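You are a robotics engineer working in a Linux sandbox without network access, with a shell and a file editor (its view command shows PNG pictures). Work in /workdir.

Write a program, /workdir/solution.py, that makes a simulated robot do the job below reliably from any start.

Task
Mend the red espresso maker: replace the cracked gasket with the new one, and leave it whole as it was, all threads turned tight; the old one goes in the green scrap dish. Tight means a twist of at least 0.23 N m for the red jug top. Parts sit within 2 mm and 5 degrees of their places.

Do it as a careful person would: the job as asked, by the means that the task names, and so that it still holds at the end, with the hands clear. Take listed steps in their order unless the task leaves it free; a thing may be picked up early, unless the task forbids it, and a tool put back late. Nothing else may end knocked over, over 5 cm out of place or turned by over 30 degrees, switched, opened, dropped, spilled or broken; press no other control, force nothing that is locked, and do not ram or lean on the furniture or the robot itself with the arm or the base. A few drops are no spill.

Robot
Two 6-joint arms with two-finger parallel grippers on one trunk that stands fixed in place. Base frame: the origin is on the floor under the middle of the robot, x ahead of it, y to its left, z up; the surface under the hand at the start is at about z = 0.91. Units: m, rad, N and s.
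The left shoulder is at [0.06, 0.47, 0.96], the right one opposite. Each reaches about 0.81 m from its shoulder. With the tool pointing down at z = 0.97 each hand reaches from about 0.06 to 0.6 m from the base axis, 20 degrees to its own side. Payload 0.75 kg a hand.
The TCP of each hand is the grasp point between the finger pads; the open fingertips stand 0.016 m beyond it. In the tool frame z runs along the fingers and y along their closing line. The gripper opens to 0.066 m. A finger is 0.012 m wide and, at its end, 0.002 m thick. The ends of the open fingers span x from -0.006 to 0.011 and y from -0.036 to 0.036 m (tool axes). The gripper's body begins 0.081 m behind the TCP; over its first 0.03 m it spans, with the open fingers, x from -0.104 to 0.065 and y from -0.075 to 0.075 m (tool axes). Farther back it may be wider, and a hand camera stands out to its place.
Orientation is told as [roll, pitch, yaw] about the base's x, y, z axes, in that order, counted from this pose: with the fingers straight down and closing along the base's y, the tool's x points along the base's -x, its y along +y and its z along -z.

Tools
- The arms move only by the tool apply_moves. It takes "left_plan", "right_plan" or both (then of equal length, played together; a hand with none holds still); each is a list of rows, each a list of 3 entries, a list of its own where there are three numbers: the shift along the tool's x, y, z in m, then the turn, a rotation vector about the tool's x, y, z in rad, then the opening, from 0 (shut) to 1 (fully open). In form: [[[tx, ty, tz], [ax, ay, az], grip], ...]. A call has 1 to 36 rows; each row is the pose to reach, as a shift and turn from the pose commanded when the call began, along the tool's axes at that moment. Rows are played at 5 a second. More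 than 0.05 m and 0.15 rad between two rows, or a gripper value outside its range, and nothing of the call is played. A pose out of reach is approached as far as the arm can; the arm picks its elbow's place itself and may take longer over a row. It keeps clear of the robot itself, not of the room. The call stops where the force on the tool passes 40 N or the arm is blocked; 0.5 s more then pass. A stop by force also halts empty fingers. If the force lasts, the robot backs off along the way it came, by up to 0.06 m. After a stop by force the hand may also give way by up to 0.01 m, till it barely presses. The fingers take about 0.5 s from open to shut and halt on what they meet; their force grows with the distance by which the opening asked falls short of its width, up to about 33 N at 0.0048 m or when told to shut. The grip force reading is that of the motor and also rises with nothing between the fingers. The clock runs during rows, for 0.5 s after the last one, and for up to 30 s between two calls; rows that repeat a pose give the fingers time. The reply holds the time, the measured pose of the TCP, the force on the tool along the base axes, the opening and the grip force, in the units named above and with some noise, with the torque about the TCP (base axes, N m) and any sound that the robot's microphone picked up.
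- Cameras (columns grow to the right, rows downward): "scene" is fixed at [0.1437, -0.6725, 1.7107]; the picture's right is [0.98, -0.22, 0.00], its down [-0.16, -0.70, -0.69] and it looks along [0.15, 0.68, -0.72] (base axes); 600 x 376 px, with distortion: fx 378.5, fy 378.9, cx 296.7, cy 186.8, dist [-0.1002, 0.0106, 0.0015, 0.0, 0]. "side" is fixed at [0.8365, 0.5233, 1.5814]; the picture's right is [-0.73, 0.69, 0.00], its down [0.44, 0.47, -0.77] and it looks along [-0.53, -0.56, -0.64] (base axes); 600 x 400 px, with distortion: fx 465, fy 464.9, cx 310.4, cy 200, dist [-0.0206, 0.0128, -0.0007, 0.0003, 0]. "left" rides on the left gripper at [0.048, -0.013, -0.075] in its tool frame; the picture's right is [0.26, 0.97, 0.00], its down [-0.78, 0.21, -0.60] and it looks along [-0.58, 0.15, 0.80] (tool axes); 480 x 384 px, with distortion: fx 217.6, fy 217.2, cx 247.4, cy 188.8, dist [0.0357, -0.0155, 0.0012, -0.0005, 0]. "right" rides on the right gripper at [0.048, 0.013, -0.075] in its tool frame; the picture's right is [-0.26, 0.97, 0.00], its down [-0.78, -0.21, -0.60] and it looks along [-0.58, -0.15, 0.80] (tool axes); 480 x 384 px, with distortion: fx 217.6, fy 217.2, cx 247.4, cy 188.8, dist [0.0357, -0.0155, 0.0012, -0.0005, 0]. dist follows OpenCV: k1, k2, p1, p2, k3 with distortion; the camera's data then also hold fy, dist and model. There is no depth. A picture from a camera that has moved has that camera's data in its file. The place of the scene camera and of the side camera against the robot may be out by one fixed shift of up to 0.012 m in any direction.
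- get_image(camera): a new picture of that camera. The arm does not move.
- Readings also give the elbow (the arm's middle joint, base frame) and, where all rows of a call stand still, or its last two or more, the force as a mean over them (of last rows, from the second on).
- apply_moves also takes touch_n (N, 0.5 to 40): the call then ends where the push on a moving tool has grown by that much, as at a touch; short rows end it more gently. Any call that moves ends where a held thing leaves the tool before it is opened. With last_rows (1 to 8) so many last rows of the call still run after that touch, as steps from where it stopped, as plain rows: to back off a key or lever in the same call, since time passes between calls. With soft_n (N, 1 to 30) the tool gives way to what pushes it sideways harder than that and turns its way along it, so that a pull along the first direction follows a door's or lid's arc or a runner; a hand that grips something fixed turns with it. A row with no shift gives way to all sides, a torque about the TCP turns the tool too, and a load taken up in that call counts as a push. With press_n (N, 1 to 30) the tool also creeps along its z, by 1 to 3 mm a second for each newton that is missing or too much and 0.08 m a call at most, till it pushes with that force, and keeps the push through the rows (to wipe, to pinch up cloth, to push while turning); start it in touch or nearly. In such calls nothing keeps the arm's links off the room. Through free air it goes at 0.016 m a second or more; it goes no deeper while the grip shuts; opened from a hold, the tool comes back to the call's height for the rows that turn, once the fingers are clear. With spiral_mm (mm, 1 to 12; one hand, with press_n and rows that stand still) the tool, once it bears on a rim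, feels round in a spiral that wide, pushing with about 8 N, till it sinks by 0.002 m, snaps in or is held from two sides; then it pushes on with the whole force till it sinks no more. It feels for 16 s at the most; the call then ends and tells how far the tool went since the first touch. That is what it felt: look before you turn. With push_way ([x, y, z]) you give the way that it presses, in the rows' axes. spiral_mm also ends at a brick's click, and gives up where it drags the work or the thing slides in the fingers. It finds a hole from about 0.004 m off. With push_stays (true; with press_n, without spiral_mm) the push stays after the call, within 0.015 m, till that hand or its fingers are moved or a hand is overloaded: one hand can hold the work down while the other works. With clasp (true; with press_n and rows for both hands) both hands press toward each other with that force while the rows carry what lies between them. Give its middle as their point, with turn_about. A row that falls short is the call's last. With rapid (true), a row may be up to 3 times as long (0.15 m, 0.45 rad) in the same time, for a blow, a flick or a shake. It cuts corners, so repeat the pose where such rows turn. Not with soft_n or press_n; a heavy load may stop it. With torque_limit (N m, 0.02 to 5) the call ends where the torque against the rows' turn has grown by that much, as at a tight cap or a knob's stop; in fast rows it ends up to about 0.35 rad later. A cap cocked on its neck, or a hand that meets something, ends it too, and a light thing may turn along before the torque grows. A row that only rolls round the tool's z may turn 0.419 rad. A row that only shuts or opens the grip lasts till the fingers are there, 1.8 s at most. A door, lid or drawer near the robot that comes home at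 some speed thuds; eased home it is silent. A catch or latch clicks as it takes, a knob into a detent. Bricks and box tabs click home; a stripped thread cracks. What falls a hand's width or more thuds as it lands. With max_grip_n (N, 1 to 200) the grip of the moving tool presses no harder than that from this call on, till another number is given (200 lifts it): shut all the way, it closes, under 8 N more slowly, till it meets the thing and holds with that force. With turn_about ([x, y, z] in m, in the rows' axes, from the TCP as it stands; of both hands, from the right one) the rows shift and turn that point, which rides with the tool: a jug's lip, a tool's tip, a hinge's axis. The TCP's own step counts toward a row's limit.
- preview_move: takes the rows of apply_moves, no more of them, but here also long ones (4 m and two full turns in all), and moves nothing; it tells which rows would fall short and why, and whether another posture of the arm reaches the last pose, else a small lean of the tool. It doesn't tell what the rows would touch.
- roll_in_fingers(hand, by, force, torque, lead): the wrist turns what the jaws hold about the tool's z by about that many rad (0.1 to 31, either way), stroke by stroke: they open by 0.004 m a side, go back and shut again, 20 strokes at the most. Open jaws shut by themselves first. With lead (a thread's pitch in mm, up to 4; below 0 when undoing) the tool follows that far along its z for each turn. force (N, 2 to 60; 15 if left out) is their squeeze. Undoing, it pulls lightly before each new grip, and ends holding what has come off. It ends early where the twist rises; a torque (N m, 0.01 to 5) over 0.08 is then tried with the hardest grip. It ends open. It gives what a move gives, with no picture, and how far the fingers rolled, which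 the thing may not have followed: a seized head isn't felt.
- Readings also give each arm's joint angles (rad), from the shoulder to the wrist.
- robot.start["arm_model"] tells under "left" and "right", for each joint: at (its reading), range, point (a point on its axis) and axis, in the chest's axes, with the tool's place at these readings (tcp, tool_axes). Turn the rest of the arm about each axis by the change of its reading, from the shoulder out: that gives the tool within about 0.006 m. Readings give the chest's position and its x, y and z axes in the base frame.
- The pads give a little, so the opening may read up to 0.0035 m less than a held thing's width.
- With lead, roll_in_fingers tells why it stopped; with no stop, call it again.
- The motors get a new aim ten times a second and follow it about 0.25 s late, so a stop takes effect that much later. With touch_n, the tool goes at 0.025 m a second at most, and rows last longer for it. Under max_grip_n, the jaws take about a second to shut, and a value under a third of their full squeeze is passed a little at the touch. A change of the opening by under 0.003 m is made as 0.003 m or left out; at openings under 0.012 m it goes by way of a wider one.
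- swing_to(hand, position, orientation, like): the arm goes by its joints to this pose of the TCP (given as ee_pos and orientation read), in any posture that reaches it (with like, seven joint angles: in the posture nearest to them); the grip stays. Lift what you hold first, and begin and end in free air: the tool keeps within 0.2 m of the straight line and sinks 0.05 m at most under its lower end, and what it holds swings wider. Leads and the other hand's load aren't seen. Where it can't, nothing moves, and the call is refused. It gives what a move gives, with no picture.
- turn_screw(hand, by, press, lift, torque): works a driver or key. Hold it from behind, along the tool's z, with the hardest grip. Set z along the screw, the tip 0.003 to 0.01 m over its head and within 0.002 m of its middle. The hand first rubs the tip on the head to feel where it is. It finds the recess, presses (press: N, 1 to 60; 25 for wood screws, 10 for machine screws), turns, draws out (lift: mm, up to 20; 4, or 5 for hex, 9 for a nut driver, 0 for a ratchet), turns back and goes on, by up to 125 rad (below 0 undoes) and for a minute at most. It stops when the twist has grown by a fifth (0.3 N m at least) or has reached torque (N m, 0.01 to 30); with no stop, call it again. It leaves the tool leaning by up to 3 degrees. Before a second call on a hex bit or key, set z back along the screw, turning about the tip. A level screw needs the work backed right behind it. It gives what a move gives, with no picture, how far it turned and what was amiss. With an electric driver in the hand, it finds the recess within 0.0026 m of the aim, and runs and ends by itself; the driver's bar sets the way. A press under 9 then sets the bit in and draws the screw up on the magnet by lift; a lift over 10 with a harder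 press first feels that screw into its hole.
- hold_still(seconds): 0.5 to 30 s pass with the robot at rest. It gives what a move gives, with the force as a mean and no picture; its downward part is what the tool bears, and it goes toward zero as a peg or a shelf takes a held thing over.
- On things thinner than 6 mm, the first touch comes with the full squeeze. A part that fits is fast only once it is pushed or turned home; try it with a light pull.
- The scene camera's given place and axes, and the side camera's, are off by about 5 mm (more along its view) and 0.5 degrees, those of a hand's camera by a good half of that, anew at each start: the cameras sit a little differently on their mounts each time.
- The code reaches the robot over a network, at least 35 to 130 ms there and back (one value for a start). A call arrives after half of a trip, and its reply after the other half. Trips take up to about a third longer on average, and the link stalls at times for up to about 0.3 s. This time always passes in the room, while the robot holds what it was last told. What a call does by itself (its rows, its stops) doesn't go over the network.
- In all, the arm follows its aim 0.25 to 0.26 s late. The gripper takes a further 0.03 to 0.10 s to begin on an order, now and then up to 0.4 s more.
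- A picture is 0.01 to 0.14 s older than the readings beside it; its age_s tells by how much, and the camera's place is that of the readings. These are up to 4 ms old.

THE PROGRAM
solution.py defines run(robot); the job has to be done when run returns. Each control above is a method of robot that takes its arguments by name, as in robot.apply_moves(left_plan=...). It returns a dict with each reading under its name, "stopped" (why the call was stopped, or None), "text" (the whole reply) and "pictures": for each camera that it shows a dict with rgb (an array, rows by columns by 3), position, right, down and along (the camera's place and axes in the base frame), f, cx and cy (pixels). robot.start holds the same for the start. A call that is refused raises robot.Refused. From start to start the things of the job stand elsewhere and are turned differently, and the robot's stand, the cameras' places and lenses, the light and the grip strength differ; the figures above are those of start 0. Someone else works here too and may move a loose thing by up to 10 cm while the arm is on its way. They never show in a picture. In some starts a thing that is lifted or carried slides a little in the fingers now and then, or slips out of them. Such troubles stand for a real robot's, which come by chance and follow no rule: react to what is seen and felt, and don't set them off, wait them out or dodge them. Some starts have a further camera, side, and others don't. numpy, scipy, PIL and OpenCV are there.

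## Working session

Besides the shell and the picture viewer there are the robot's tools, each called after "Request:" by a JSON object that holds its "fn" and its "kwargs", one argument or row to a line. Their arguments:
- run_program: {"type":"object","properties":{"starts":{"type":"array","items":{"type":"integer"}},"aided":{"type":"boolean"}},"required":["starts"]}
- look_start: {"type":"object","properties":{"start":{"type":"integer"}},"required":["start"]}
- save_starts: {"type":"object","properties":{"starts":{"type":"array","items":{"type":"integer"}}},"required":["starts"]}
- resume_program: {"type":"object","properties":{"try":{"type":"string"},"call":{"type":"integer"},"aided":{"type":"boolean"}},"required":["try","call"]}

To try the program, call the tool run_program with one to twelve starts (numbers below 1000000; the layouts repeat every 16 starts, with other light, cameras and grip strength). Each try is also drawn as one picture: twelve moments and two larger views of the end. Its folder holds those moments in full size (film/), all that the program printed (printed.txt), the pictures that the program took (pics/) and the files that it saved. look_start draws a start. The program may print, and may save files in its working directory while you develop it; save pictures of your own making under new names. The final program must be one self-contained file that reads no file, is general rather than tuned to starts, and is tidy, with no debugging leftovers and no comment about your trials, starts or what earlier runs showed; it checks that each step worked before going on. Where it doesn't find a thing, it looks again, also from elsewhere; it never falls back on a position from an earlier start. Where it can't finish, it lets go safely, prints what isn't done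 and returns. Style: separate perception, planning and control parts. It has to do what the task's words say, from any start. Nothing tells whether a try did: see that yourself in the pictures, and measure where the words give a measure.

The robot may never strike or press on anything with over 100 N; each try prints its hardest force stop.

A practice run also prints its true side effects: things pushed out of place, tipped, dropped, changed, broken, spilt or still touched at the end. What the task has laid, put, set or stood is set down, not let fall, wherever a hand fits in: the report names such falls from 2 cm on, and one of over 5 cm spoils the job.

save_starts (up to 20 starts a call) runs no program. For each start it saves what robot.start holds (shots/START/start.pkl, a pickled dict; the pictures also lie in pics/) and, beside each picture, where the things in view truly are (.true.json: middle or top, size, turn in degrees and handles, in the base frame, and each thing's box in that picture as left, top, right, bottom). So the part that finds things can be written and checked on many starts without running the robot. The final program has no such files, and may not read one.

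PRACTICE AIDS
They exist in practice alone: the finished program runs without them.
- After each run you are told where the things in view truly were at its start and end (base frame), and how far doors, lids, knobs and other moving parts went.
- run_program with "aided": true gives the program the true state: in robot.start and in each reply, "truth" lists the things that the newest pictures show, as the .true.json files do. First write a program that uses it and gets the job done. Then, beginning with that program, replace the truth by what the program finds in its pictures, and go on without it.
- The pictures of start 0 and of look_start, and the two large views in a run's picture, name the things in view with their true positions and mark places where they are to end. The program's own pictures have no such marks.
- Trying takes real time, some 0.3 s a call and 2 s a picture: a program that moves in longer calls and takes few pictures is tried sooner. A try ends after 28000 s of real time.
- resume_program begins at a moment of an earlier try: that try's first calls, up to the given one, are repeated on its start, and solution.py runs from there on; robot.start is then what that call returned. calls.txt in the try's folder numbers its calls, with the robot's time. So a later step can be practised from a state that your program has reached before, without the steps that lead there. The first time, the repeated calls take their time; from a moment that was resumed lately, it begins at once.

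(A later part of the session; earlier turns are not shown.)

```bash
cd /workdir; ls; wc -l src/*.py; cat dev/mk.sh dev/hook2.py
```

```text
__pycache__
dev
pics
runs
shots
solution.py
src
start0
   149 src/a_geometry.py
   320 src/b_counter.py
   392 src/c_things.py
   215 src/c_world.py
   123 src/d_chain.py
   388 src/e_plans.py
   228 src/f_arm.py
   246 src/g_hands.py
   327 src/h_job.py
  2388 total
#!/bin/bash
# mk.sh VERBOSE [RESUME] [LAST] [extra file]
cd /workdir
(cat src/*.py; echo "VERBOSE = ${1:-0}; RESUME = ${2:-None}; LAST = ${3:-99}"; cat dev/hook2.py; [ -n "$4" ] && cat $4) > solution.py
python3 -m py_compile solution.py && python3 -m pyflakes solution.py 2>/dev/null | head
import pickle, time, glob, traceback, sys
np.set_printoptions(suppress=True, linewidth=200, precision=4)
class Logged:
    def __init__(s, robot):
        s.r = robot; s.start = robot.start; s.Refused = robot.Refused; s.n = 0; s.pics = 0; s.truth = s.start.get('truth'); s.log = []
    def __getattr__(s, name):
        if name.startswith('__'): raise AttributeError(name)
        def f(**k):
            s.n += 1; s.pics += name == 'get_image'
            t0 = time.time(); r = getattr(s.r, name)(**k); SPENT[name] = SPENT.get(name, 0) + time.time() - t0
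            s.log.append((s.n, name, {a: b for a, b in k.items() if 'plan' not in a}, {a: b for a, b in r.items() if a != 'pictures'}))
            if r.get('truth'): s.truth = r['truth']
            if r.get('stopped'): say('STOPPED', r['stopped'][:150])
            t = r.get('text', '')
            for line in t.splitlines():
                if 'sound' in line.lower() or 'heard' in line.lower() or 'microphone' in line.lower(): say('SOUND', line[:150])
            return r
        return f
    def __getstate__(s): return {'n': s.n, 'pics': s.pics}
    def __setstate__(s, d): s.__dict__.update(d)
ROBOT = None; VIEWS = []; SPENT = {}
def fmt(step): return '%s mm %s deg' % ((step[:3] * 1000).round(1), np.degrees(step[3:]).round(1))
def fpose(P): return '(%.1f %.1f h%.1f t%.1f y%.0f)' % (P.p[0] * 1000, P.p[1] * 1000, P.height * 1000, math.degrees(P.tilt), math.degrees(P.yaw))
def say(*a):
    print(ROBOT.n if ROBOT else '', *[fpose(x) if isinstance(x, Pose) else '%.4f' % x if isinstance(x, float) else x for x in a], flush=True)
TRUE_NAMES = {'jug': 'red jug top', 'boiler': 'two-cup boiler', 'plate': 'plate', 'old gasket': 'cracked', 'new gasket': 'new gasket', 'dish': 'dish', 'box': 'box'}
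def truth(name):
    for t in (ROBOT.truth or []) if ROBOT else []:
        if TRUE_NAMES[name] in t['name']: return 'T %s y%s t%s %s' % (t.get('centre'), t.get('yaw'), t.get('tilt'), t.get('foot_top_z'))
    return ''
def _wrap(cls, name, after):
    old = getattr(cls, name)
    def new(self, *a, **k):
        n = ROBOT.n if ROBOT else 0; r = old(self, *a, **k); after(self, a, r, n); return r
    setattr(cls, name, new)
def _look(arm, a, v, n):
    v.n = ROBOT.n; v.truth = ROBOT.truth; v.tool = arm.pose; VIEWS.append(v)
    if not v.located: say('   not located', arm.hand)
_wrap(Arm, 'look', _look)
_wrap(Arm, 'settle', lambda arm, a, r, n: (VERBOSE or not r or ROBOT.n - n > 6) and say('   settle', r, ROBOT.n - n, fmt(arm.miss(a[0]))))
_wrap(Arm, 'shut', lambda arm, a, r, n: VERBOSE and say('   shut', r))
_wrap(World, 'recheck', lambda w, a, r, n: (VERBOSE or not r) and say('   recheck', a[0], r, w.places[a[0]], truth(a[0])))
_wrap(World, 'align', lambda w, a, r, n: (VERBOSE or not r) and say('   align', r, w.places['boiler'], truth('boiler')))
_wrap(World, 'sight_held', lambda w, a, r, n: (VERBOSE or not r) and say('   held', a[0], r, 'guess', a[2], truth(a[0])))
def view_state(v): return {k: x for k, x in v.__dict__.items() if k not in ('smooth', 'light', 'colour')}
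def view_restore(v, d):
    v.__dict__.update(d); v.smooth = cv2.GaussianBlur(v.rgb.astype(np.float32), (0, 0), 0.6); v.light = v.smooth.mean(2); v.colour = v.smooth / (v.level * np.exp(v.tint))
View.__getstate__ = view_state; View.__setstate__ = view_restore
class Dumper(pickle.Pickler):
    def persistent_id(s, o): return o.__name__ if isinstance(o, type) and globals().get(o.__name__) is o else None
class Loader(pickle.Unpickler):
    def persistent_load(s, n): return globals()[n]
def _flat(o): return (_make, (type(o).__name__,), o.__getstate__() if type(o).__name__ in ('View', 'Logged') else o.__dict__)
def to_plain(o, memo):
    n = type(o).__name__
    if id(o) in memo: return memo[id(o)]
    if globals().get(n) is type(o):
        if isinstance(o, tuple): return {'__tuple': n, 'v': [to_plain(x, memo) for x in o]}
        r = memo[id(o)] = {'__class': n}
        d = o.__getstate__() if n in ('View', 'Logged') else o.__dict__
        r['d'] = {k: (None if n == 'Link' and k == 'readings' else to_plain(x, memo)) for k, x in d.items()}; return r
    if isinstance(o, dict):
        r = memo[id(o)] = {}; r.update({k: to_plain(x, memo) for k, x in o.items()}); return r
    if isinstance(o, list): return [to_plain(x, memo) for x in o]
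    return o
def from_plain(o, memo):
    if id(o) in memo: return memo[id(o)]
    if isinstance(o, dict):
        if '__tuple' in o: return globals()[o['__tuple']](*[from_plain(x, memo) for x in o['v']])
        if '__class' in o:
            c = globals()[o['__class']]; r = memo[id(o)] = c.__new__(c); d = {k: from_plain(x, memo) for k, x in o['d'].items()}
            r.__setstate__(d) if o['__class'] in ('View', 'Logged') else r.__dict__.update(d); return r
        r = memo[id(o)] = {}; r.update({k: from_plain(x, memo) for k, x in o.items()}); return r
    if isinstance(o, list): return [from_plain(x, memo) for x in o]
    return o
def save(o, f): pickle.dump(to_plain(o, {}), open(f, 'wb'))
def fetch(f): return from_plain(pickle.load(open(f, 'rb')), {})
def run(robot):
    global ROBOT
    ROBOT = Logged(robot); t0 = time.time(); first = 0
    if RESUME:
        first = RESUME[1]; job = fetch(glob.glob('/workdir/runs/%s*' % RESUME[0])[0] + '/state%d.pkl' % first)
        ROBOT.n = job.link.robot.n; job.link.robot = ROBOT; job.link.readings = robot.start
        job.world.__dict__.setdefault('home', job.__dict__.get('home')); job.hands.__dict__.setdefault('pinch_depth', 0.0002)
    else: job = Job(ROBOT)
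    try:
        for k, (what, step) in list(enumerate(job.steps()))[first:LAST + 1]:
            say('== STEP', k, what, 'pics', ROBOT.pics, '%.0fs' % (time.time() - t0), 'clock', job.link.readings['clock']); save(job, 'state%d.pkl' % k); job.persist(step)
        save(job, 'state%d.pkl' % (k + 1)); k < 8 or job.withdraw(); say('== DONE', 'pics', ROBOT.pics, '%.0fs' % (time.time() - t0))
    except Trouble as e: say('== TROUBLE', e); print(''.join(traceback.format_tb(e.__traceback__)[-3:]))
    except Exception: traceback.print_exc(file=sys.stdout, limit=-4)
    finally:
        say('TIME %.0f cpu %.0f' % (time.time() - t0, time.process_time()), {a: round(b) for a, b in SPENT.items()})
        save(VIEWS, 'views.pkl'); pickle.dump(ROBOT.log, open('log.pkl', 'wb')); save(job, 'stateX.pkl')
```

```bash
cd /workdir; cat src/h_job.py
```

```text
# ----------------------------------------------------------------------------
# Control: the job
# ----------------------------------------------------------------------------

HOLD_SLACK = np.array([0.0007, 0.0007, 0.001, 0.015, 0.015, 0.02])
HOLD_WIDTHS = (0.0595, 0.0642)
CRANK_SLACK = np.array([0.0015, 0.001, 0.0015, 0.015, 0.015, 0.03])
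TIGHT_TORQUE = 0.55
LOOSENING_TORQUE = 1.6
LONGEST_STROKE = 5.2
OVERTURN = 0.6
SNUG = math.radians(50)
FIRST_CRANK = math.radians(125)


class Job:
    def __init__(self, robot):
        self.link, self.world = Link(robot), World()
        self.hands = Hands(self.link, self.world)
        self.arms, self.planner = self.hands.arms, self.hands.planner
        self.setup = None

    def steps(self):
        return [("find the things", self.survey),
                ("take the jug off", self.take_jug_off),
                ("lay the filter plate aside", self.park_plate),
                ("put the cracked gasket in the dish", self.scrap_gasket),
                ("fit the new gasket", lambda: self.fit("new gasket")),
                ("put the filter plate back", lambda: self.fit("plate")),
                ("put the jug back", self.fit_jug),
                ("screw the jug tight", self.tighten),
                ("stand the pot where it stood", self.restore)]

    # Finding the things

    def survey(self):
        world = self.world
        if not world.counter.views:
            self.map_counter()
        self.discover("jug")
        self.scale_map()
        for name in BLOCKS:
            self.discover(name)
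        world.note("new gasket", lying("new gasket", world.places["box"].p, FLOORS["box"]))
        world.chart()

    def map_counter(self):
        counter = self.world.counter
        counter.add(View("scene", self.link.robot.start["pictures"]["scene"]))
        for arm in self.arms.values():
            views = []
            for pose in lookouts(arm.hand):
                arm.swing(arm.chain.posture(pose))
                views.append(arm.look())
                if views[-1].located:
                    counter.add(views[-1])
            arm.mount = fit_mount(arm.nominal_mount, views) or arm.mount
            for view in views:
                view.mount = arm.mount
        counter.adjust()
        self._relearn()

    def discover(self, name):
        """Finds a thing in the pictures so far, or else in more pictures from other places."""
        further = [(hand, pose) for hand in HANDS for pose in lookouts(hand, FURTHER_LOOKOUTS)]
        while not self.world.discover(name):
            if not further:
                raise Trouble(f"the {name} is not to be found")
            hand, pose = further.pop(0)
            arm = self.hands.alone(hand)
            self.hands.travel(arm, arm.chain.leaned(pose))
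            view = arm.look()
            if view.located:
                self.world.counter.add(view)

    def scale_map(self):
        """Takes the map's scale from the jug's known size in a close view."""
        world = self.world
        for roll in (0.0, 0.5, -0.5, 1.0):
            jug = world.places["jug"]
            arm = self.hands.alone(self.planner.nearest_hand(jug.p))
            self.hands.travel(arm, arm.chain.leaned(above(arm.chain, jug.p, 0.185, roll)))
            view = arm.look()
            seen, size, share = fit_edges(view, jug, [0.03, 0.03, 0, 0, 0, 0], jug_edges, (25, 15, 8, 4, 3), True)
            say("size", size, share)
            if view.located and share > 0.6 and apart(seen, jug) < 0.02:
                world.counter.add(view)
                world.counter.rescale(seen.p, 1 / size)
                self._relearn()
                world.note("jug", handle_yaw(view, seen))
                return
            world.note("jug", find_jug(view, jug) or jug)
        raise Trouble("the red espresso maker can't be seen from near")

    def _relearn(self):
        for arm in self.arms.values():
            arm.forget()
            for view in self.world.counter.views:
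                if view.camera == arm.hand:
                    arm.learn(view)

    # Two hands at the pot

    def arrange(self):
        """Stands the pot so that both hands can work at it."""
        world, boiler = self.world, self.world.places["boiler"]
        self.setup = setup = self.planner.setup()
        say("setup", setup.worker, setup.boiler, math.degrees(setup.way))
        if apart(boiler, setup.boiler) > 0.002 or abs(wrapped(boiler.yaw - setup.boiler.yaw)) > 0.02:
            self.hands.bring("jug", [world.jug_on(setup.boiler)], keep_turn=True)
        if apart(world.places["boiler"], setup.boiler) > 0.012:
            raise Setback("the pot does not stand where it was put")

    @contextmanager
    def boiler_held(self):
        """The helper grips the boiler's waist from the side, and presses it on the counter."""
        world, arm, way = self.world, self.arms[self.setup.helper], self.setup.way
        self.hands.travel(arm, holder_pose(world.places["boiler"], way, WATCH_BACK), FULL_OPENING)
        reached = WATCH_BACK
        try:
            for back, ease in ((0.06, 4), (0.04, 2), (0.018, 1), (0.0, 1)):
                if not world.align(arm.look()):
                    raise Missing("jug")
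                goal, reached = holder_pose(world.places["boiler"], way, back), back
                arm.move(goal, 0.003 + back / 5)
                arm.settle(goal, ease * HOLD_SLACK)
            world.touched()
            say("holder", arm.shut())
            if not HOLD_WIDTHS[0] < arm.opening < HOLD_WIDTHS[1]:
                raise Setback("the fingers did not close on the boiler's waist")
            arm.relax(rows=3, press=13)
            yield
        finally:
            arm.open()
            arm.follow([holder_pose(world.places["boiler"], way, back) for back in np.arange(reached, WATCH_BACK + 0.001, 0.008)])

    def crank(self, sense, span, limit):
        """Turns the held pot's jug with the worker's open hand, till the torque passes a limit. Gives the last torque."""
        world, hands, arm = self.world, self.hands, self.arms[self.setup.worker]
        jug = world.places["jug"]
        span = min(span, HANDLE_SWEEP - sense * wrapped(jug.yaw - self.setup.way))
        span, spanner = best_spanner(arm.chain, jug, sense, span)
        hands.travel(arm, arm.chain.leaned(spanner.pose(jug, 0, SPANNER_SLACK, 0.05)), FULL_OPENING)
        angle, torque = 0.0, 0.0
        try:
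            for up in (0.022, 0.0):
                jug = hands.confirm(arm, "jug")
                goal = spanner.pose(jug, 0, SPANNER_SLACK, up)
                arm.move(goal, 0.005 + up / 4)
                arm.settle(goal, CRANK_SLACK)
            arm.move(spanner.pose(jug), twist=0.04)
            while angle < span - 0.01 and torque < limit:
                free = world.twist + sense * angle > 0.45
                step = min(span - angle, 0.04 if torque > 0.25 and sense < 0 else 0.3 if free else 0.12)
                if arm.follow([spanner.pose(jug, angle + step * share) for share in (0.25, 0.5, 0.75, 1)]):
                    raise Setback("the hand was stopped at the jug's handle")
                angle, torque = angle + step, arm.wrist_torque
                say("crank", angle, torque, self.hands.other(arm).opening, truth("jug"), truth("boiler"))
        finally:
            angle = max(0.0, angle + sense * wrapped(arm.pose.yaw - spanner.pose(jug, angle).yaw))
            world.turn_jug(sense * angle)
            up = max(0.0, arm.pose.height - spanner.pose(jug).height - 0.002)
            arm.move(spanner.pose(jug, angle, SPANNER_SLACK, up), twist=0.05)
            arm.move(arm.chain.leaned(arm.pose.shifted(UP * (0.04 - up))), 0.008)
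        return torque

    def twirl(self, arm, angle):
        """Turns the jug by its knob in one stroke, and keeps hold of it."""
        jug = self.world.places["jug"]
        spin = bearing(jug.p - arm.chain.shoulder) - angle / 2 - jug.yaw
        self.hands.take(arm, "jug", Pose([0, 0, 0]).spun(spin) @ grip_on("jug", arm.hand, 0))
        before = arm.pose.height
        arm.screw(angle, SEATS["jug"] * angle / THREAD, 12)
        say("twirl", angle, arm.wrist_torque, arm.pose.height - before)
        self.world.turn_jug(angle)

    def read_valve(self, arm):
        for pose in valve_lookouts(arm.chain, self.world.places["boiler"]):
            self.hands.travel(arm, pose)
            view = arm.look()
            if (self.world.twist is None or self.world.recheck("jug", view)) and self.world.read_valve(view):
                say("valve", self.world.places["boiler"], self.world.twist and math.degrees(self.world.twist))
                return
        raise Trouble("the boiler's valve is not to be found")

    def loosen(self):
        self.arrange()
        with self.boiler_held():
            torque = self.crank(1, CRANK_SPAN, LOOSENING_TORQUE)
        if torque > LOOSENING_TORQUE:
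            raise Setback("the jug does not come loose")

    def take_jug_off(self):
        """Screws the jug off by its knob, while the helper watches whether the boiler stays behind; then stands it aside."""
        world, hands = self.world, self.hands
        if world.twist is None:
            return
        if world.twist < SNUG:
            self.loosen()
        if apart(world.places["boiler"], self.setup.boiler) > 0.02:
            self.arrange()
        worker, helper = self.arms[self.setup.worker], self.arms[self.setup.helper]
        hands.travel(helper, holder_pose(world.places["boiler"], self.setup.way, WATCH_BACK))
        if THREAD + OVERTURN - world.twist > LONGEST_STROKE:
            self.twirl(worker, (THREAD + OVERTURN - world.twist) / 2)
            hands.let_go(worker, "jug")
        self.twirl(worker, max(OVERTURN, THREAD + OVERTURN - world.twist))
        worker.relax()
        standing = worker.pose
        hands.held = hands.held._replace(grip=world.places["jug"].inverse() @ standing)
        worker.rise(0.019, 0.003)
        if not shows_old_gasket(helper.look(), world.places["boiler"]):
            worker.move(standing.shifted(UP * -0.002), 0.003)
            hands.let_go(worker, "jug")
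            self.read_valve(worker)
            if world.twist < FIRST_CRANK - 0.3:
                self.loosen()
            raise Setback("the jug does not come off")
        world.opened()
        hands.retire(helper)
        hands.deliver(self.planner.jug_stand(hands.held))

    # The parts

    def park_plate(self):
        world = self.world
        if world.off_seat("plate") < 0.06:
            self.hands.bring("plate", self.planner.parking("plate", self.planner.nearest_hand(world.places["boiler"].p)))

    def scrap_gasket(self):
        world, name = self.world, "old gasket"
        if world.off_seat(name) < 0.005:
            self.hands.unseat(name)
        if not world.in_dish(name):
            self.hands.bring(name, [lying(name, world.places["dish"].p, FLOORS["dish"])], "dish")
        if not world.in_dish(name):
            raise Setback("the cracked gasket does not lie in the dish")

    def fit(self, name):
        """Lays a flat part in its seat on the boiler."""
        world = self.world
        if world.off_seat(name) > 0.004:
            self.hands.bring(name, [world.seat(name)], "boiler")
        if world.off_seat(name) < 0.004 and (name == "plate" or not world.seated(name)):
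            self.centre(name)
        if not world.seated(name):
            raise Setback(f"the {name} does not lie in its seat")

    def centre(self, name):
        """Lines a part up with the boiler's neck, by closing the fingers lightly on both, twice crosswise."""
        world, hands = self.world, self.hands
        arm = hands.alone(self.planner.nearest_hand(world.places["boiler"].p))
        for roll in (-math.pi / 4, math.pi / 4):
            hands.travel(arm, above(arm.chain, world.places["boiler"].p, 0.075, roll), FULL_OPENING)
            middle = (hands.confirm(arm, name).p + world.places["boiler"].p) / 2
            goal = above(arm.chain, middle, 0.0555, roll)
            arm.settle(goal.shifted(UP * 0.014), 3 * HOLD_SLACK)
            arm.move(goal, 0.004)
            arm.settle(goal, np.array([0.0015, 0.0007, 0.0012, 0.01, 0.02, 0.1]))
            say("centre", arm.shut(5))
            arm.open()
            arm.rise(0.02)
        hands.confirm(arm, name)

    def fit_jug(self):
        world = self.world
        if world.twist is None:
            self.read_valve(self.hands.alone(self.planner.nearest_hand(world.places["boiler"].p)))
            self.hands.bring("jug", [world.seat("jug").spun(THREAD + OVERTURN)], "boiler", keep_turn=True)

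    def tighten(self):
        world, hands = self.world, self.hands
        arm = hands.alone(self.planner.nearest_hand(world.places["jug"].p))
        if world.twist > FIRST_CRANK:
            strokes = math.ceil((world.twist - SNUG) / LONGEST_STROKE)
            for angle in [(SNUG - world.twist) / strokes] * strokes:
                self.twirl(arm, angle)
                hands.let_go(arm, "jug")
        self.read_valve(arm)
        if world.twist > FIRST_CRANK:
            raise Setback("the jug does not screw down")
        self.arrange()
        with self.boiler_held():
            torque = self.crank(-1, math.inf, TIGHT_TORQUE)
        say("tight", torque, math.degrees(world.twist))
        if torque < TIGHT_TORQUE or world.twist > 0.35:
            raise Setback("the jug does not get tight")

    def restore(self):
        world = self.world
        if apart(world.places["boiler"], world.home) > 0.02 or abs(wrapped(world.places["jug"].yaw - world.home.yaw)) > 0.25:
            self.hands.bring("jug", [world.home], keep_turn=True)

    # Going through the steps

    def persist(self, step):
        """Does a step, which takes up its work again wherever a setback has left it."""
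        for attempts_left in reversed(range(6)):
            try:
                return step()
            except Setback as setback:
                say("SETBACK", setback)
                self.hands.set_down()
                if not attempts_left:
                    raise
                if isinstance(setback, Missing):
                    self.hands.search(setback.name)

    def withdraw(self):
        with suppress(Trouble):
            self.hands.set_down()
        for arm in sorted(self.arms.values(), key=lambda arm: -arm.pose.height):
            with suppress(Trouble):
                self.hands.retire(arm)


def run(robot):
    job = Job(robot)
    steps = job.steps()
    try:
        while steps:
            job.persist(steps[0][1])
            del steps[0]
    except Trouble as trouble:
        print(f"Stopped, as {trouble}. Not done: {'; '.join(what for what, _ in steps)}.")
    finally:
        job.withdraw()
```

```bash
cd /workdir; cat src/g_hands.py src/f_arm.py
```

```text
# ----------------------------------------------------------------------------
# Control: fetching things and laying them down
# ----------------------------------------------------------------------------

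PINCH_SLACK = np.array([0.002, 0.001, 0.00022, 0.03, 0.02, 0.06])
PINCH_WIDTHS = (0.0033, 0.005)


class Hands:
    """Both arms, moving things about."""

    def __init__(self, link, world):
        self.world = world
        self.arms = {hand: Arm(link, hand, world.counter) for hand in HANDS}
        self.planner = Planner(world, {hand: arm.chain for hand, arm in self.arms.items()})
        self.held = None  # The carry that is under way.
        self.pinch_depth = 0.0002

    def other(self, arm):
        return self.arms[HANDS[arm.hand == "left"]]

    # Empty hands

    def travel(self, arm, goal, opening=None):
        """Brings the empty hand through free air to a pose."""
        errors = arm.errors[:6]
        last = arm.chain.posture(goal.shifted(-arm.errors[6:]), FULL_REACH)
        if last is None:
            raise Setback(f"the {arm.hand} arm does not reach")
        for q in plan_route(arm.chain, arm.read_q() + errors, last, arm.opening, self.world.solids(), self.other(arm).balls):
            arm.swing(q - errors)
        if opening is not None and abs(arm.opening - opening) > 0.003:
            arm.open(opening)

    def retire(self, arm):
        rest = lookouts(arm.hand)[-1]
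        if norm(arm.pose.p - rest.p) > 0.03:
            self.travel(arm, rest)

    def alone(self, hand):
        """The arm of a hand, with the other one out of its way."""
        self.retire(self.other(self.arms[hand]))
        return self.arms[hand]

    def search(self, name):
        """Looks from many places for a thing that is not where it was thought to be."""
        for hand, pose in self.planner.vantages(name):
            with suppress(Setback):
                arm = self.alone(hand)
                self.travel(arm, pose, FULL_OPENING)
                if self.world.recheck(name, arm.look()):
                    return
        raise Trouble(f"the {name} is not to be found")

    def inspect(self, arm, name):
        """Looks at a thing, and gives its pose."""
        if not self.world.recheck(name, arm.look()):
            raise Missing(name)
        return as_it_lies(self.world.places[name])

    def confirm(self, arm, name):
        """Gives a thing's pose from a new look; a setback if it is not about as it was thought to be."""
        before = self.world.places[name]
        place = self.inspect(arm, name)
        step = before.step_to(place)
        if norm(step[:3]) > 0.015 or norm(step[3:5]) > 0.12 or abs(step[5]) > 0.35:
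            raise Setback(f"the {name} has moved")
        return place

    # Gripping

    def approach(self, arm, name, grip):
        """Brings the open fingers to just over a thing, looking at it on the way in. Gives the tool's pose for the grip."""
        style = STYLES[name]
        self.travel(arm, (as_it_lies(self.world.places[name]) @ grip).shifted(UP * style.hover), style.opening)
        near = (self.confirm(arm, name) @ grip).shifted(UP * style.near)
        arm.move(near)
        arm.settle(near, 3 * style.slack)
        return self.confirm(arm, name) @ grip

    def take(self, arm, name, grip):
        style = STYLES[name]
        arm.settle(self.approach(arm, name, grip), style.slack)
        self.world.touched()
        if not style.widths[0] < arm.shut(style.force) < style.widths[1]:
            self.let_go(arm, name)
            raise Setback(f"the fingers did not close rightly on the {name}")
        self.held = Carry(arm.hand, name, as_it_lies(self.world.places[name]).inverse() @ arm.pose, None)

    def let_go(self, arm, name):
        arm.open(STYLES[name].opening)
        self.held = None
        arm.move(arm.chain.leaned(arm.pose.shifted(UP * STYLES[name].hover), FULL_REACH - 0.004), 0.01)

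    def unseat(self, name):
        """Frees a gasket from the funnel's lip, which leaves the fingers about a millimetre of its wall. They feel
        their way down to that, and lay the gasket askew on the lip, where it can be gripped well."""
        world, style = self.world, STYLES[name]
        hand, grip = self.planner.grip(name)
        arm = self.alone(hand)
        self.approach(arm, name, grip)
        for _ in range(8):
            if world.off_seat(name) > 0.005:
                return
            ring = upright(*world.places[name].p[:2], SEATS[name], world.places[name].yaw)
            goal = (ring @ grip).shifted(UP * (style.depth - self.pinch_depth))
            arm.settle(goal, PINCH_SLACK, 30)
            h0 = arm.pose.outward(FINGERTIP)[2] - COUNTER
            width = arm.shut(style.force)
            say("pinch", self.pinch_depth, h0, arm.pose.outward(FINGERTIP)[2] - COUNTER, width, arm.reading("grasp_force"))
            self.pinch_depth += 0.0003 if width < 0.0046 else -0.0003
            if PINCH_WIDTHS[0] < width < PINCH_WIDTHS[1]:
                shift = world.seat(name).p - ring.p + 0.009 * unit((ring.p - goal.outward(FINGERTIP)) * [1, 1, 0])
                lifted = goal.shifted(UP * 0.0045)
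                arm.follow(between(arm.pose, lifted, 0.0015, 0.1) + between(lifted, lifted.shifted(shift), 0.002, 0.1))
            arm.open(style.opening)
            arm.rise(0.008)
            self.inspect(arm, name)
        raise Setback(f"the {name} does not come off its seat")

    # Carrying

    def _load_pose(self, arm):
        return arm.pose @ self.held.grip.inverse()

    def _guard(self, arm, stopped):
        """Checks that a move has left the thing in the fingers."""
        name = self.held.name
        if arm.opening < STYLES[name].widths[0] - 0.002:
            self.world.dropped(name, self._load_pose(arm))
            self.let_go(arm, name)
            raise Missing(name)
        if stopped:
            raise Setback(f"the arm was stopped with the {name}")

    def _regard(self, arm):
        """Looks how the thing sits in the fingers."""
        view = arm.look()
        self._guard(arm, None)
        seen = self.world.sight_held(self.held.name, view, self._load_pose(arm), arm.pose.outward(FINGERTIP))
        if seen is not None:
            self.held = self.held._replace(grip=seen.inverse() @ arm.pose)
        return view

    def _tool_for(self, arm, pose):
        """The tool's pose that puts the thing at a pose; if that is out of reach, the thing stays tilted as it is."""
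        goal, load = pose @ self.held.grip, self._load_pose(arm)
        if arm.chain.posture(goal, FULL_REACH) is None:
            return arm.pose.shifted(pose.p - load.p + UP * 0.03 * math.sin(load.tilt))
        return goal

    def _carry(self, arm, target):
        """Lifts the thing, and carries it to just above a target."""
        path = self.planner.path(self.held._replace(target=target), levelled(self._load_pose(arm)))
        if path is None:
            raise Setback(f"there is no way to carry the {self.held.name}")
        poses = [pose @ self.held.grip for pose in path]
        self._guard(arm, arm.follow(between(arm.pose, poses[0], 0.008, 0.1) + poses[1:]))

    def _aim(self, arm, target, support):
        """The target, moved along with what the thing is to lie on."""
        if support is None or self.held.name == "jug":
            self._regard(arm)
            return target
        over, before = arm.pose, self.world.places[support]
        if self.held.name == "plate":
            self._guard(arm, arm.move(arm.chain.leaned(over.shifted(-0.035 * unit(over.R[:, 0] * [1, 1, 0])))))
        if not self.world.recheck(support, self._regard(arm)):
            raise Missing(support)
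        shift = self.world.places[support].p - before.p
        if norm(shift) > 0.02:
            raise Setback(f"the {support} has moved")
        if self.held.name == "plate":
            self._guard(arm, arm.move(over))
        return target.shifted(shift)

    def _lay(self, arm, target, exactly):
        """Lowers the thing to a target, and lets go."""
        name = self.held.name
        style = STYLES[name]
        near = target.shifted(UP * (style.seat_near if exactly else 0.008))
        self._guard(arm, arm.move(self._tool_for(arm, near)))
        arm.settle(self._tool_for(arm, near), 3 * style.slack)
        if exactly:
            self._regard(arm)
        if name != "jug":
            drop = style.drop if exactly else 0.002
            arm.settle(self._tool_for(arm, target.shifted(UP * drop)), SEAT_SLACK if exactly else 2 * style.slack)
        else:
            if exactly:
                arm.settle(self._tool_for(arm, near), SEAT_SLACK)
            self._stand(arm, target)
        self._guard(arm, None)
        self.let_go(arm, name)

    def _stand(self, arm, target):
        """Lowers the jug till it stands; a setback if it does so too early, or not at all."""
        self._guard(arm, arm.move(self._tool_for(arm, target.shifted(UP * -0.004)), 0.003))
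        self._regard(arm)
        height = self._load_pose(arm).height - target.height
        say("jug height", height)
        if not -0.0025 < height < 0.0035:
            raise Setback("the jug does not come to stand")

    def deliver(self, target, support=None):
        """Carries the thing that is in the hand to a target, and lays it down there. If that fails, it goes back."""
        arm, name, world = self.arms[self.held.hand], self.held.name, self.world
        origin = levelled(world.places[name])
        try:
            self._carry(arm, target)
            target = self._aim(arm, target, support)
            self._lay(arm, target, support == "boiler")
        except Setback:
            if self.held:
                self._carry(arm, origin)
                self._lay(arm, origin, False)
                world.put(name, origin)
            raise
        world.put(name, target)
        arm.open()
        self.inspect(arm, name)

    def bring(self, name, targets, support=None, keep_turn=False):
        """Brings a thing to one of the targets, the best first, by way of the other hand if need be."""
        for _ in range(3):
            carry, last_leg = self.planner.leg(name, targets, keep_turn)
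            say("carry", name, carry.hand, last_leg, carry.target)
            self.take(self.alone(carry.hand), name, carry.grip)
            self.deliver(carry.target, support if last_leg else None)
            if last_leg:
                return self.arms[carry.hand]
        raise Setback(f"the {name} does not get to its place")

    def set_down(self):
        """Lowers whatever is still in a hand till it rests on something, and lets go."""
        if self.held:
            arm, name = self.arms[self.held.hand], self.held.name
            load = self._load_pose(arm)
            for height in np.arange(load.height, lying(self.world.load(name)[-1], load.p).height - 0.005, -0.004):
                arm.move(levelled(load).shifted(UP * (height - load.height)) @ self.held.grip)
                if self._load_pose(arm).height > height + 0.005:
                    break
            self.world.put(name, self._load_pose(arm))
            self.let_go(arm, name)


# ----------------------------------------------------------------------------
# Control: one arm
# ----------------------------------------------------------------------------

class Link:
    """The robot, with its latest readings."""

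    def __init__(self, robot):
        self.robot = robot
        self.readings = robot.start

    def call(self, name, **arguments):
        try:
            reply = getattr(self.robot, name)(**arguments)
        except self.robot.Refused as refusal:
            raise Setback(f"{name} was refused: {refusal}")
        if "left_ee_pos" in reply:
            self.readings = reply
        return reply

    def view(self, camera):
        return View(camera, self.call("get_image", camera=camera)["pictures"][camera])


class Arm:
    """Moves a hand to true poses. The joints' zero errors are learned from located pictures, and the friction's
    dead band is made up for in the commands."""

    def __init__(self, link, hand, counter):
        self.link, self.hand, self.counter = link, hand, counter
        start = link.robot.start
        self.chain = Chain(start, hand)
        self.nominal_mount = self.chain.tool.inverse() @ View(hand, start["pictures"][hand]).told
        self.mount = self.nominal_mount
        self.forget()
        self.command = self.read_q()
        self.grip = min(1.0, self.opening / FULL_OPENING)
        self.stickiness = np.full((2, 6), 0.85)

    # What is known about the arm

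    def reading(self, name):
        return self.link.readings[f"{self.hand}_{name}"]

    @property
    def opening(self):
        return float(self.reading("opening"))

    def read_q(self):
        """The joint angles, whose readings come in coarse steps, refined by the reading of the tool's pose."""
        q = np.array(self.reading("joint angles"))[JOINTS]
        pose, jacobian = self.chain.jacobian(q)
        miss = pose.step_to(Pose(self.reading("ee_pos"), tool_axes(*self.reading("orientation"))))
        noise = np.diag(np.repeat([0.2, 2.5], 3) ** 2)
        return q + jacobian.T @ np.linalg.solve(jacobian @ jacobian.T + noise, miss)

    @property
    def wrist_torque(self):
        return float(STIFFNESS[5] * abs(self.read_q() - self.command)[5])

    @property
    def balls(self):
        return hand_balls(self.pose, self.opening)

    def forget(self):
        self.errors = np.zeros(9)
        self.doubt = np.diag(np.r_[0.02, 0.02, 0.03, 0.06, 0.04, 0.04, 0.008, 0.008, 0.004] ** 2)
        self.learned_at = None

    def pose_at(self, q):
        return self.chain.pose(q + self.errors[:6]).shifted(self.errors[6:])

    @property
    def pose(self):
        return self.pose_at(self.read_q())

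    def q_for(self, goal, near=None):
        near = self.read_q() if near is None else near
        q, miss = self.chain.solve(goal.shifted(-self.errors[6:]), near + self.errors[:6])
        return q - self.errors[:6], miss

    def learn(self, view):
        """Kalman step on the joints' zero errors and the arm's place in the map."""
        if self.learned_at is not None:
            moved = np.minimum(np.abs(view.q - self.learned_at), 0.3) + 0.01
            self.doubt = self.doubt + np.diag(np.r_[moved * 0.02 ** 2, [moved.max() * 0.001 ** 2] * 3])
        self.learned_at = view.q
        seen = view.pose @ self.mount.inverse()
        before = self.errors
        for _ in range(2):
            jacobian = np.c_[self.chain.jacobian(view.q + self.errors[:6])[1], np.eye(6)[:, :3]]
            miss = self.pose_at(view.q).step_to(seen) + jacobian @ (self.errors - before)
            noise = np.diag(np.repeat([0.0002, 0.001], 3) ** 2)
            gain = self.doubt @ jacobian.T @ np.linalg.inv(jacobian @ self.doubt @ jacobian.T + noise)
            self.errors = before + gain @ miss
        self.doubt = (np.eye(9) - gain @ jacobian) @ self.doubt

    def look(self):
        """A picture from this hand, located on the counter if that can be done."""
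        view = self.link.view(self.hand)
        view.q, view.opening, view.mount = self.read_q(), self.opening, self.mount
        view.pose = self.pose @ self.mount
        if self.counter.locate(view, wide=self.learned_at is None):
            self.learn(view)
        return view

    # Moves

    def sag_and_band(self, q):
        lever = self.chain.load(q)
        sag = lever * [0, 0.07, 0.027, 0, 0, 0]
        band = np.array([0.003, 0.004, 0.004, 0.004, 0.005, 0.005]) + np.abs(lever) * [0, 0.055, 0.025, 0, 0, 0]
        return sag, band

    def _rows(self, commands, grip):
        base = self.chain.pose(self.command).inverse()
        steps = [base @ self.chain.pose(q) for q in commands]
        return [[step.p.tolist(), turn_of(step.R).tolist(), float(grip)] for step in steps]

    def play(self, commands, grip=None, **options):
        """Sends joint commands as rows; tells why the call was stopped, if it was."""
        self.grip = self.grip if grip is None else grip
        for first in range(0, len(commands), 36):
            part = commands[first:first + 36]
            reply = self.link.call("apply_moves", **{f"{self.hand}_plan": self._rows(part, self.grip)}, **options)
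            self.command = part[-1]
            if reply["stopped"]:
                self.command = self.read_q()
                with suppress(Setback):
                    self.swing(self.command)
                return reply["stopped"]
        return None

    def _spaced(self, commands, stride=0.04, twist=0.12):
        """The commands with more put between them where a row would be too long."""
        spaced, last = [], self.command
        for q in commands:
            step = self.chain.pose(last).step_to(self.chain.pose(q))
            count = max(1, math.ceil(max(norm(step[:3]) / stride, norm(step[3:]) / twist, np.abs(q - last).max() / 0.3)))
            spaced += [last + (q - last) * k / count for k in range(1, count + 1)]
            last = q
        return spaced

    def _led(self, path):
        """Commands that bring the joints along a path in spite of sag and friction."""
        commands, at = [], self.read_q()
        for q in path:
            sag, band = self.sag_and_band(q)
            commands.append(q - sag + band * np.clip((q - at) / 0.003, -1, 1))
            at = np.where(np.abs(q - at) > 0.003, q, at)
        return commands

    def follow(self, poses, rest=1):
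        """Goes through poses that lie close together, and stays some rows at the last one."""
        q, path = self.read_q(), []
        for pose in poses:
            q, miss = self.q_for(pose, q)
            if miss > 0.002:
                raise Setback(f"the {self.hand} arm does not reach")
            path.append(q)
        commands = self._spaced(self._led(path))
        return self.play(commands + commands[-1:] * rest)

    def move(self, goal, stride=0.015, twist=0.1):
        return self.follow(between(self.pose, goal, stride, twist))

    def rise(self, height, stride=0.01):
        return self.move(self.pose.shifted(UP * height), stride)

    def screw(self, angle, rise, press):
        """Rolls the wrist about the vertical, while the tool presses down and rises with a thread."""
        first = self.read_q()
        last = self.q_for(self.pose.shifted(UP * rise))[0]
        last[5] += math.copysign(angle, angle * self.chain.jacobian(first)[1][5, 5])
        lead = self.chain.give(first, press) - self.sag_and_band(first)[0]
        return self.play(self._spaced([first + lead] * 2 + [last + lead] * 2))

    def swing(self, q):
        """Goes by the joints to these angles; this also fixes the commanded pose anew."""
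        command = self._led([q])[0]
        pose = self.chain.pose(command)
        orientation = Rotation.from_matrix(pose.R @ TOOL_DOWN).as_euler("xyz")
        reply = self.link.call("swing_to", hand=self.hand, position=pose.p.tolist(), orientation=orientation.tolist(),
                               like=np.insert(command, 2, 0.0).tolist())
        self.command = self.read_q() if reply["stopped"] else command
        if reply["stopped"]:
            raise Setback(f"the {self.hand} arm was stopped")

    def relax(self, grip=None, rows=1, press=0.0, **options):
        """Commands the place where the arm is, so that it neither creeps nor pushes, or only presses down."""
        q = self.read_q()
        command = q - self.sag_and_band(q)[0] + self.chain.give(q, press)
        return self.play(self._spaced([command]) + [command] * (rows - 1), grip, **options)

    def shut(self, force=200):
        self.play([self.command] * (3 if force > 30 else 6), 0.0, max_grip_n=force)
        return self.opening

    def open(self, width=FULL_OPENING):
        self.relax(width / FULL_OPENING, 4, max_grip_n=200)

    def miss(self, goal):
        """The step from the tool to a goal, along and about the goal's own axes."""
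        return (self.pose.step_to(goal).reshape(2, 3) @ goal.R).ravel()

    def settle(self, goal, slack, tries=20):
        """Fine positioning in free air, till the miss is within the slack on each of the tool's axes."""
        for attempt in range(tries):
            q, miss = self.read_q(), self.miss(goal) / slack
            if np.abs(miss).max() < 1:
                if attempt:
                    return True
                self.relax()
                continue
            effect = np.kron(np.eye(2), goal.R.T) @ self.chain.jacobian(q + self.errors[:6])[1] / slack[:, None]
            step = best_joint_step(effect, miss)
            way, driven = np.sign(step), np.flatnonzero(step)
            sag, band = self.sag_and_band(q)
            edges = (way > 0).astype(int), np.arange(6)
            rest = q + step - sag
            drive = self._spaced([rest + way * band * self.stickiness[edges]])
            if self.play(drive + drive[-1:] * 3 + [rest]):
                return False
            short = (q + step - self.read_q()) * way + 0.002 * (np.abs(self.read_q() - q) < 0.3 * np.abs(step))
            self.stickiness[edges] = np.clip(self.stickiness[edges] + 0.3 * np.isin(range(6), driven) * short / band, 0.4, 1.6)
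        return False
```

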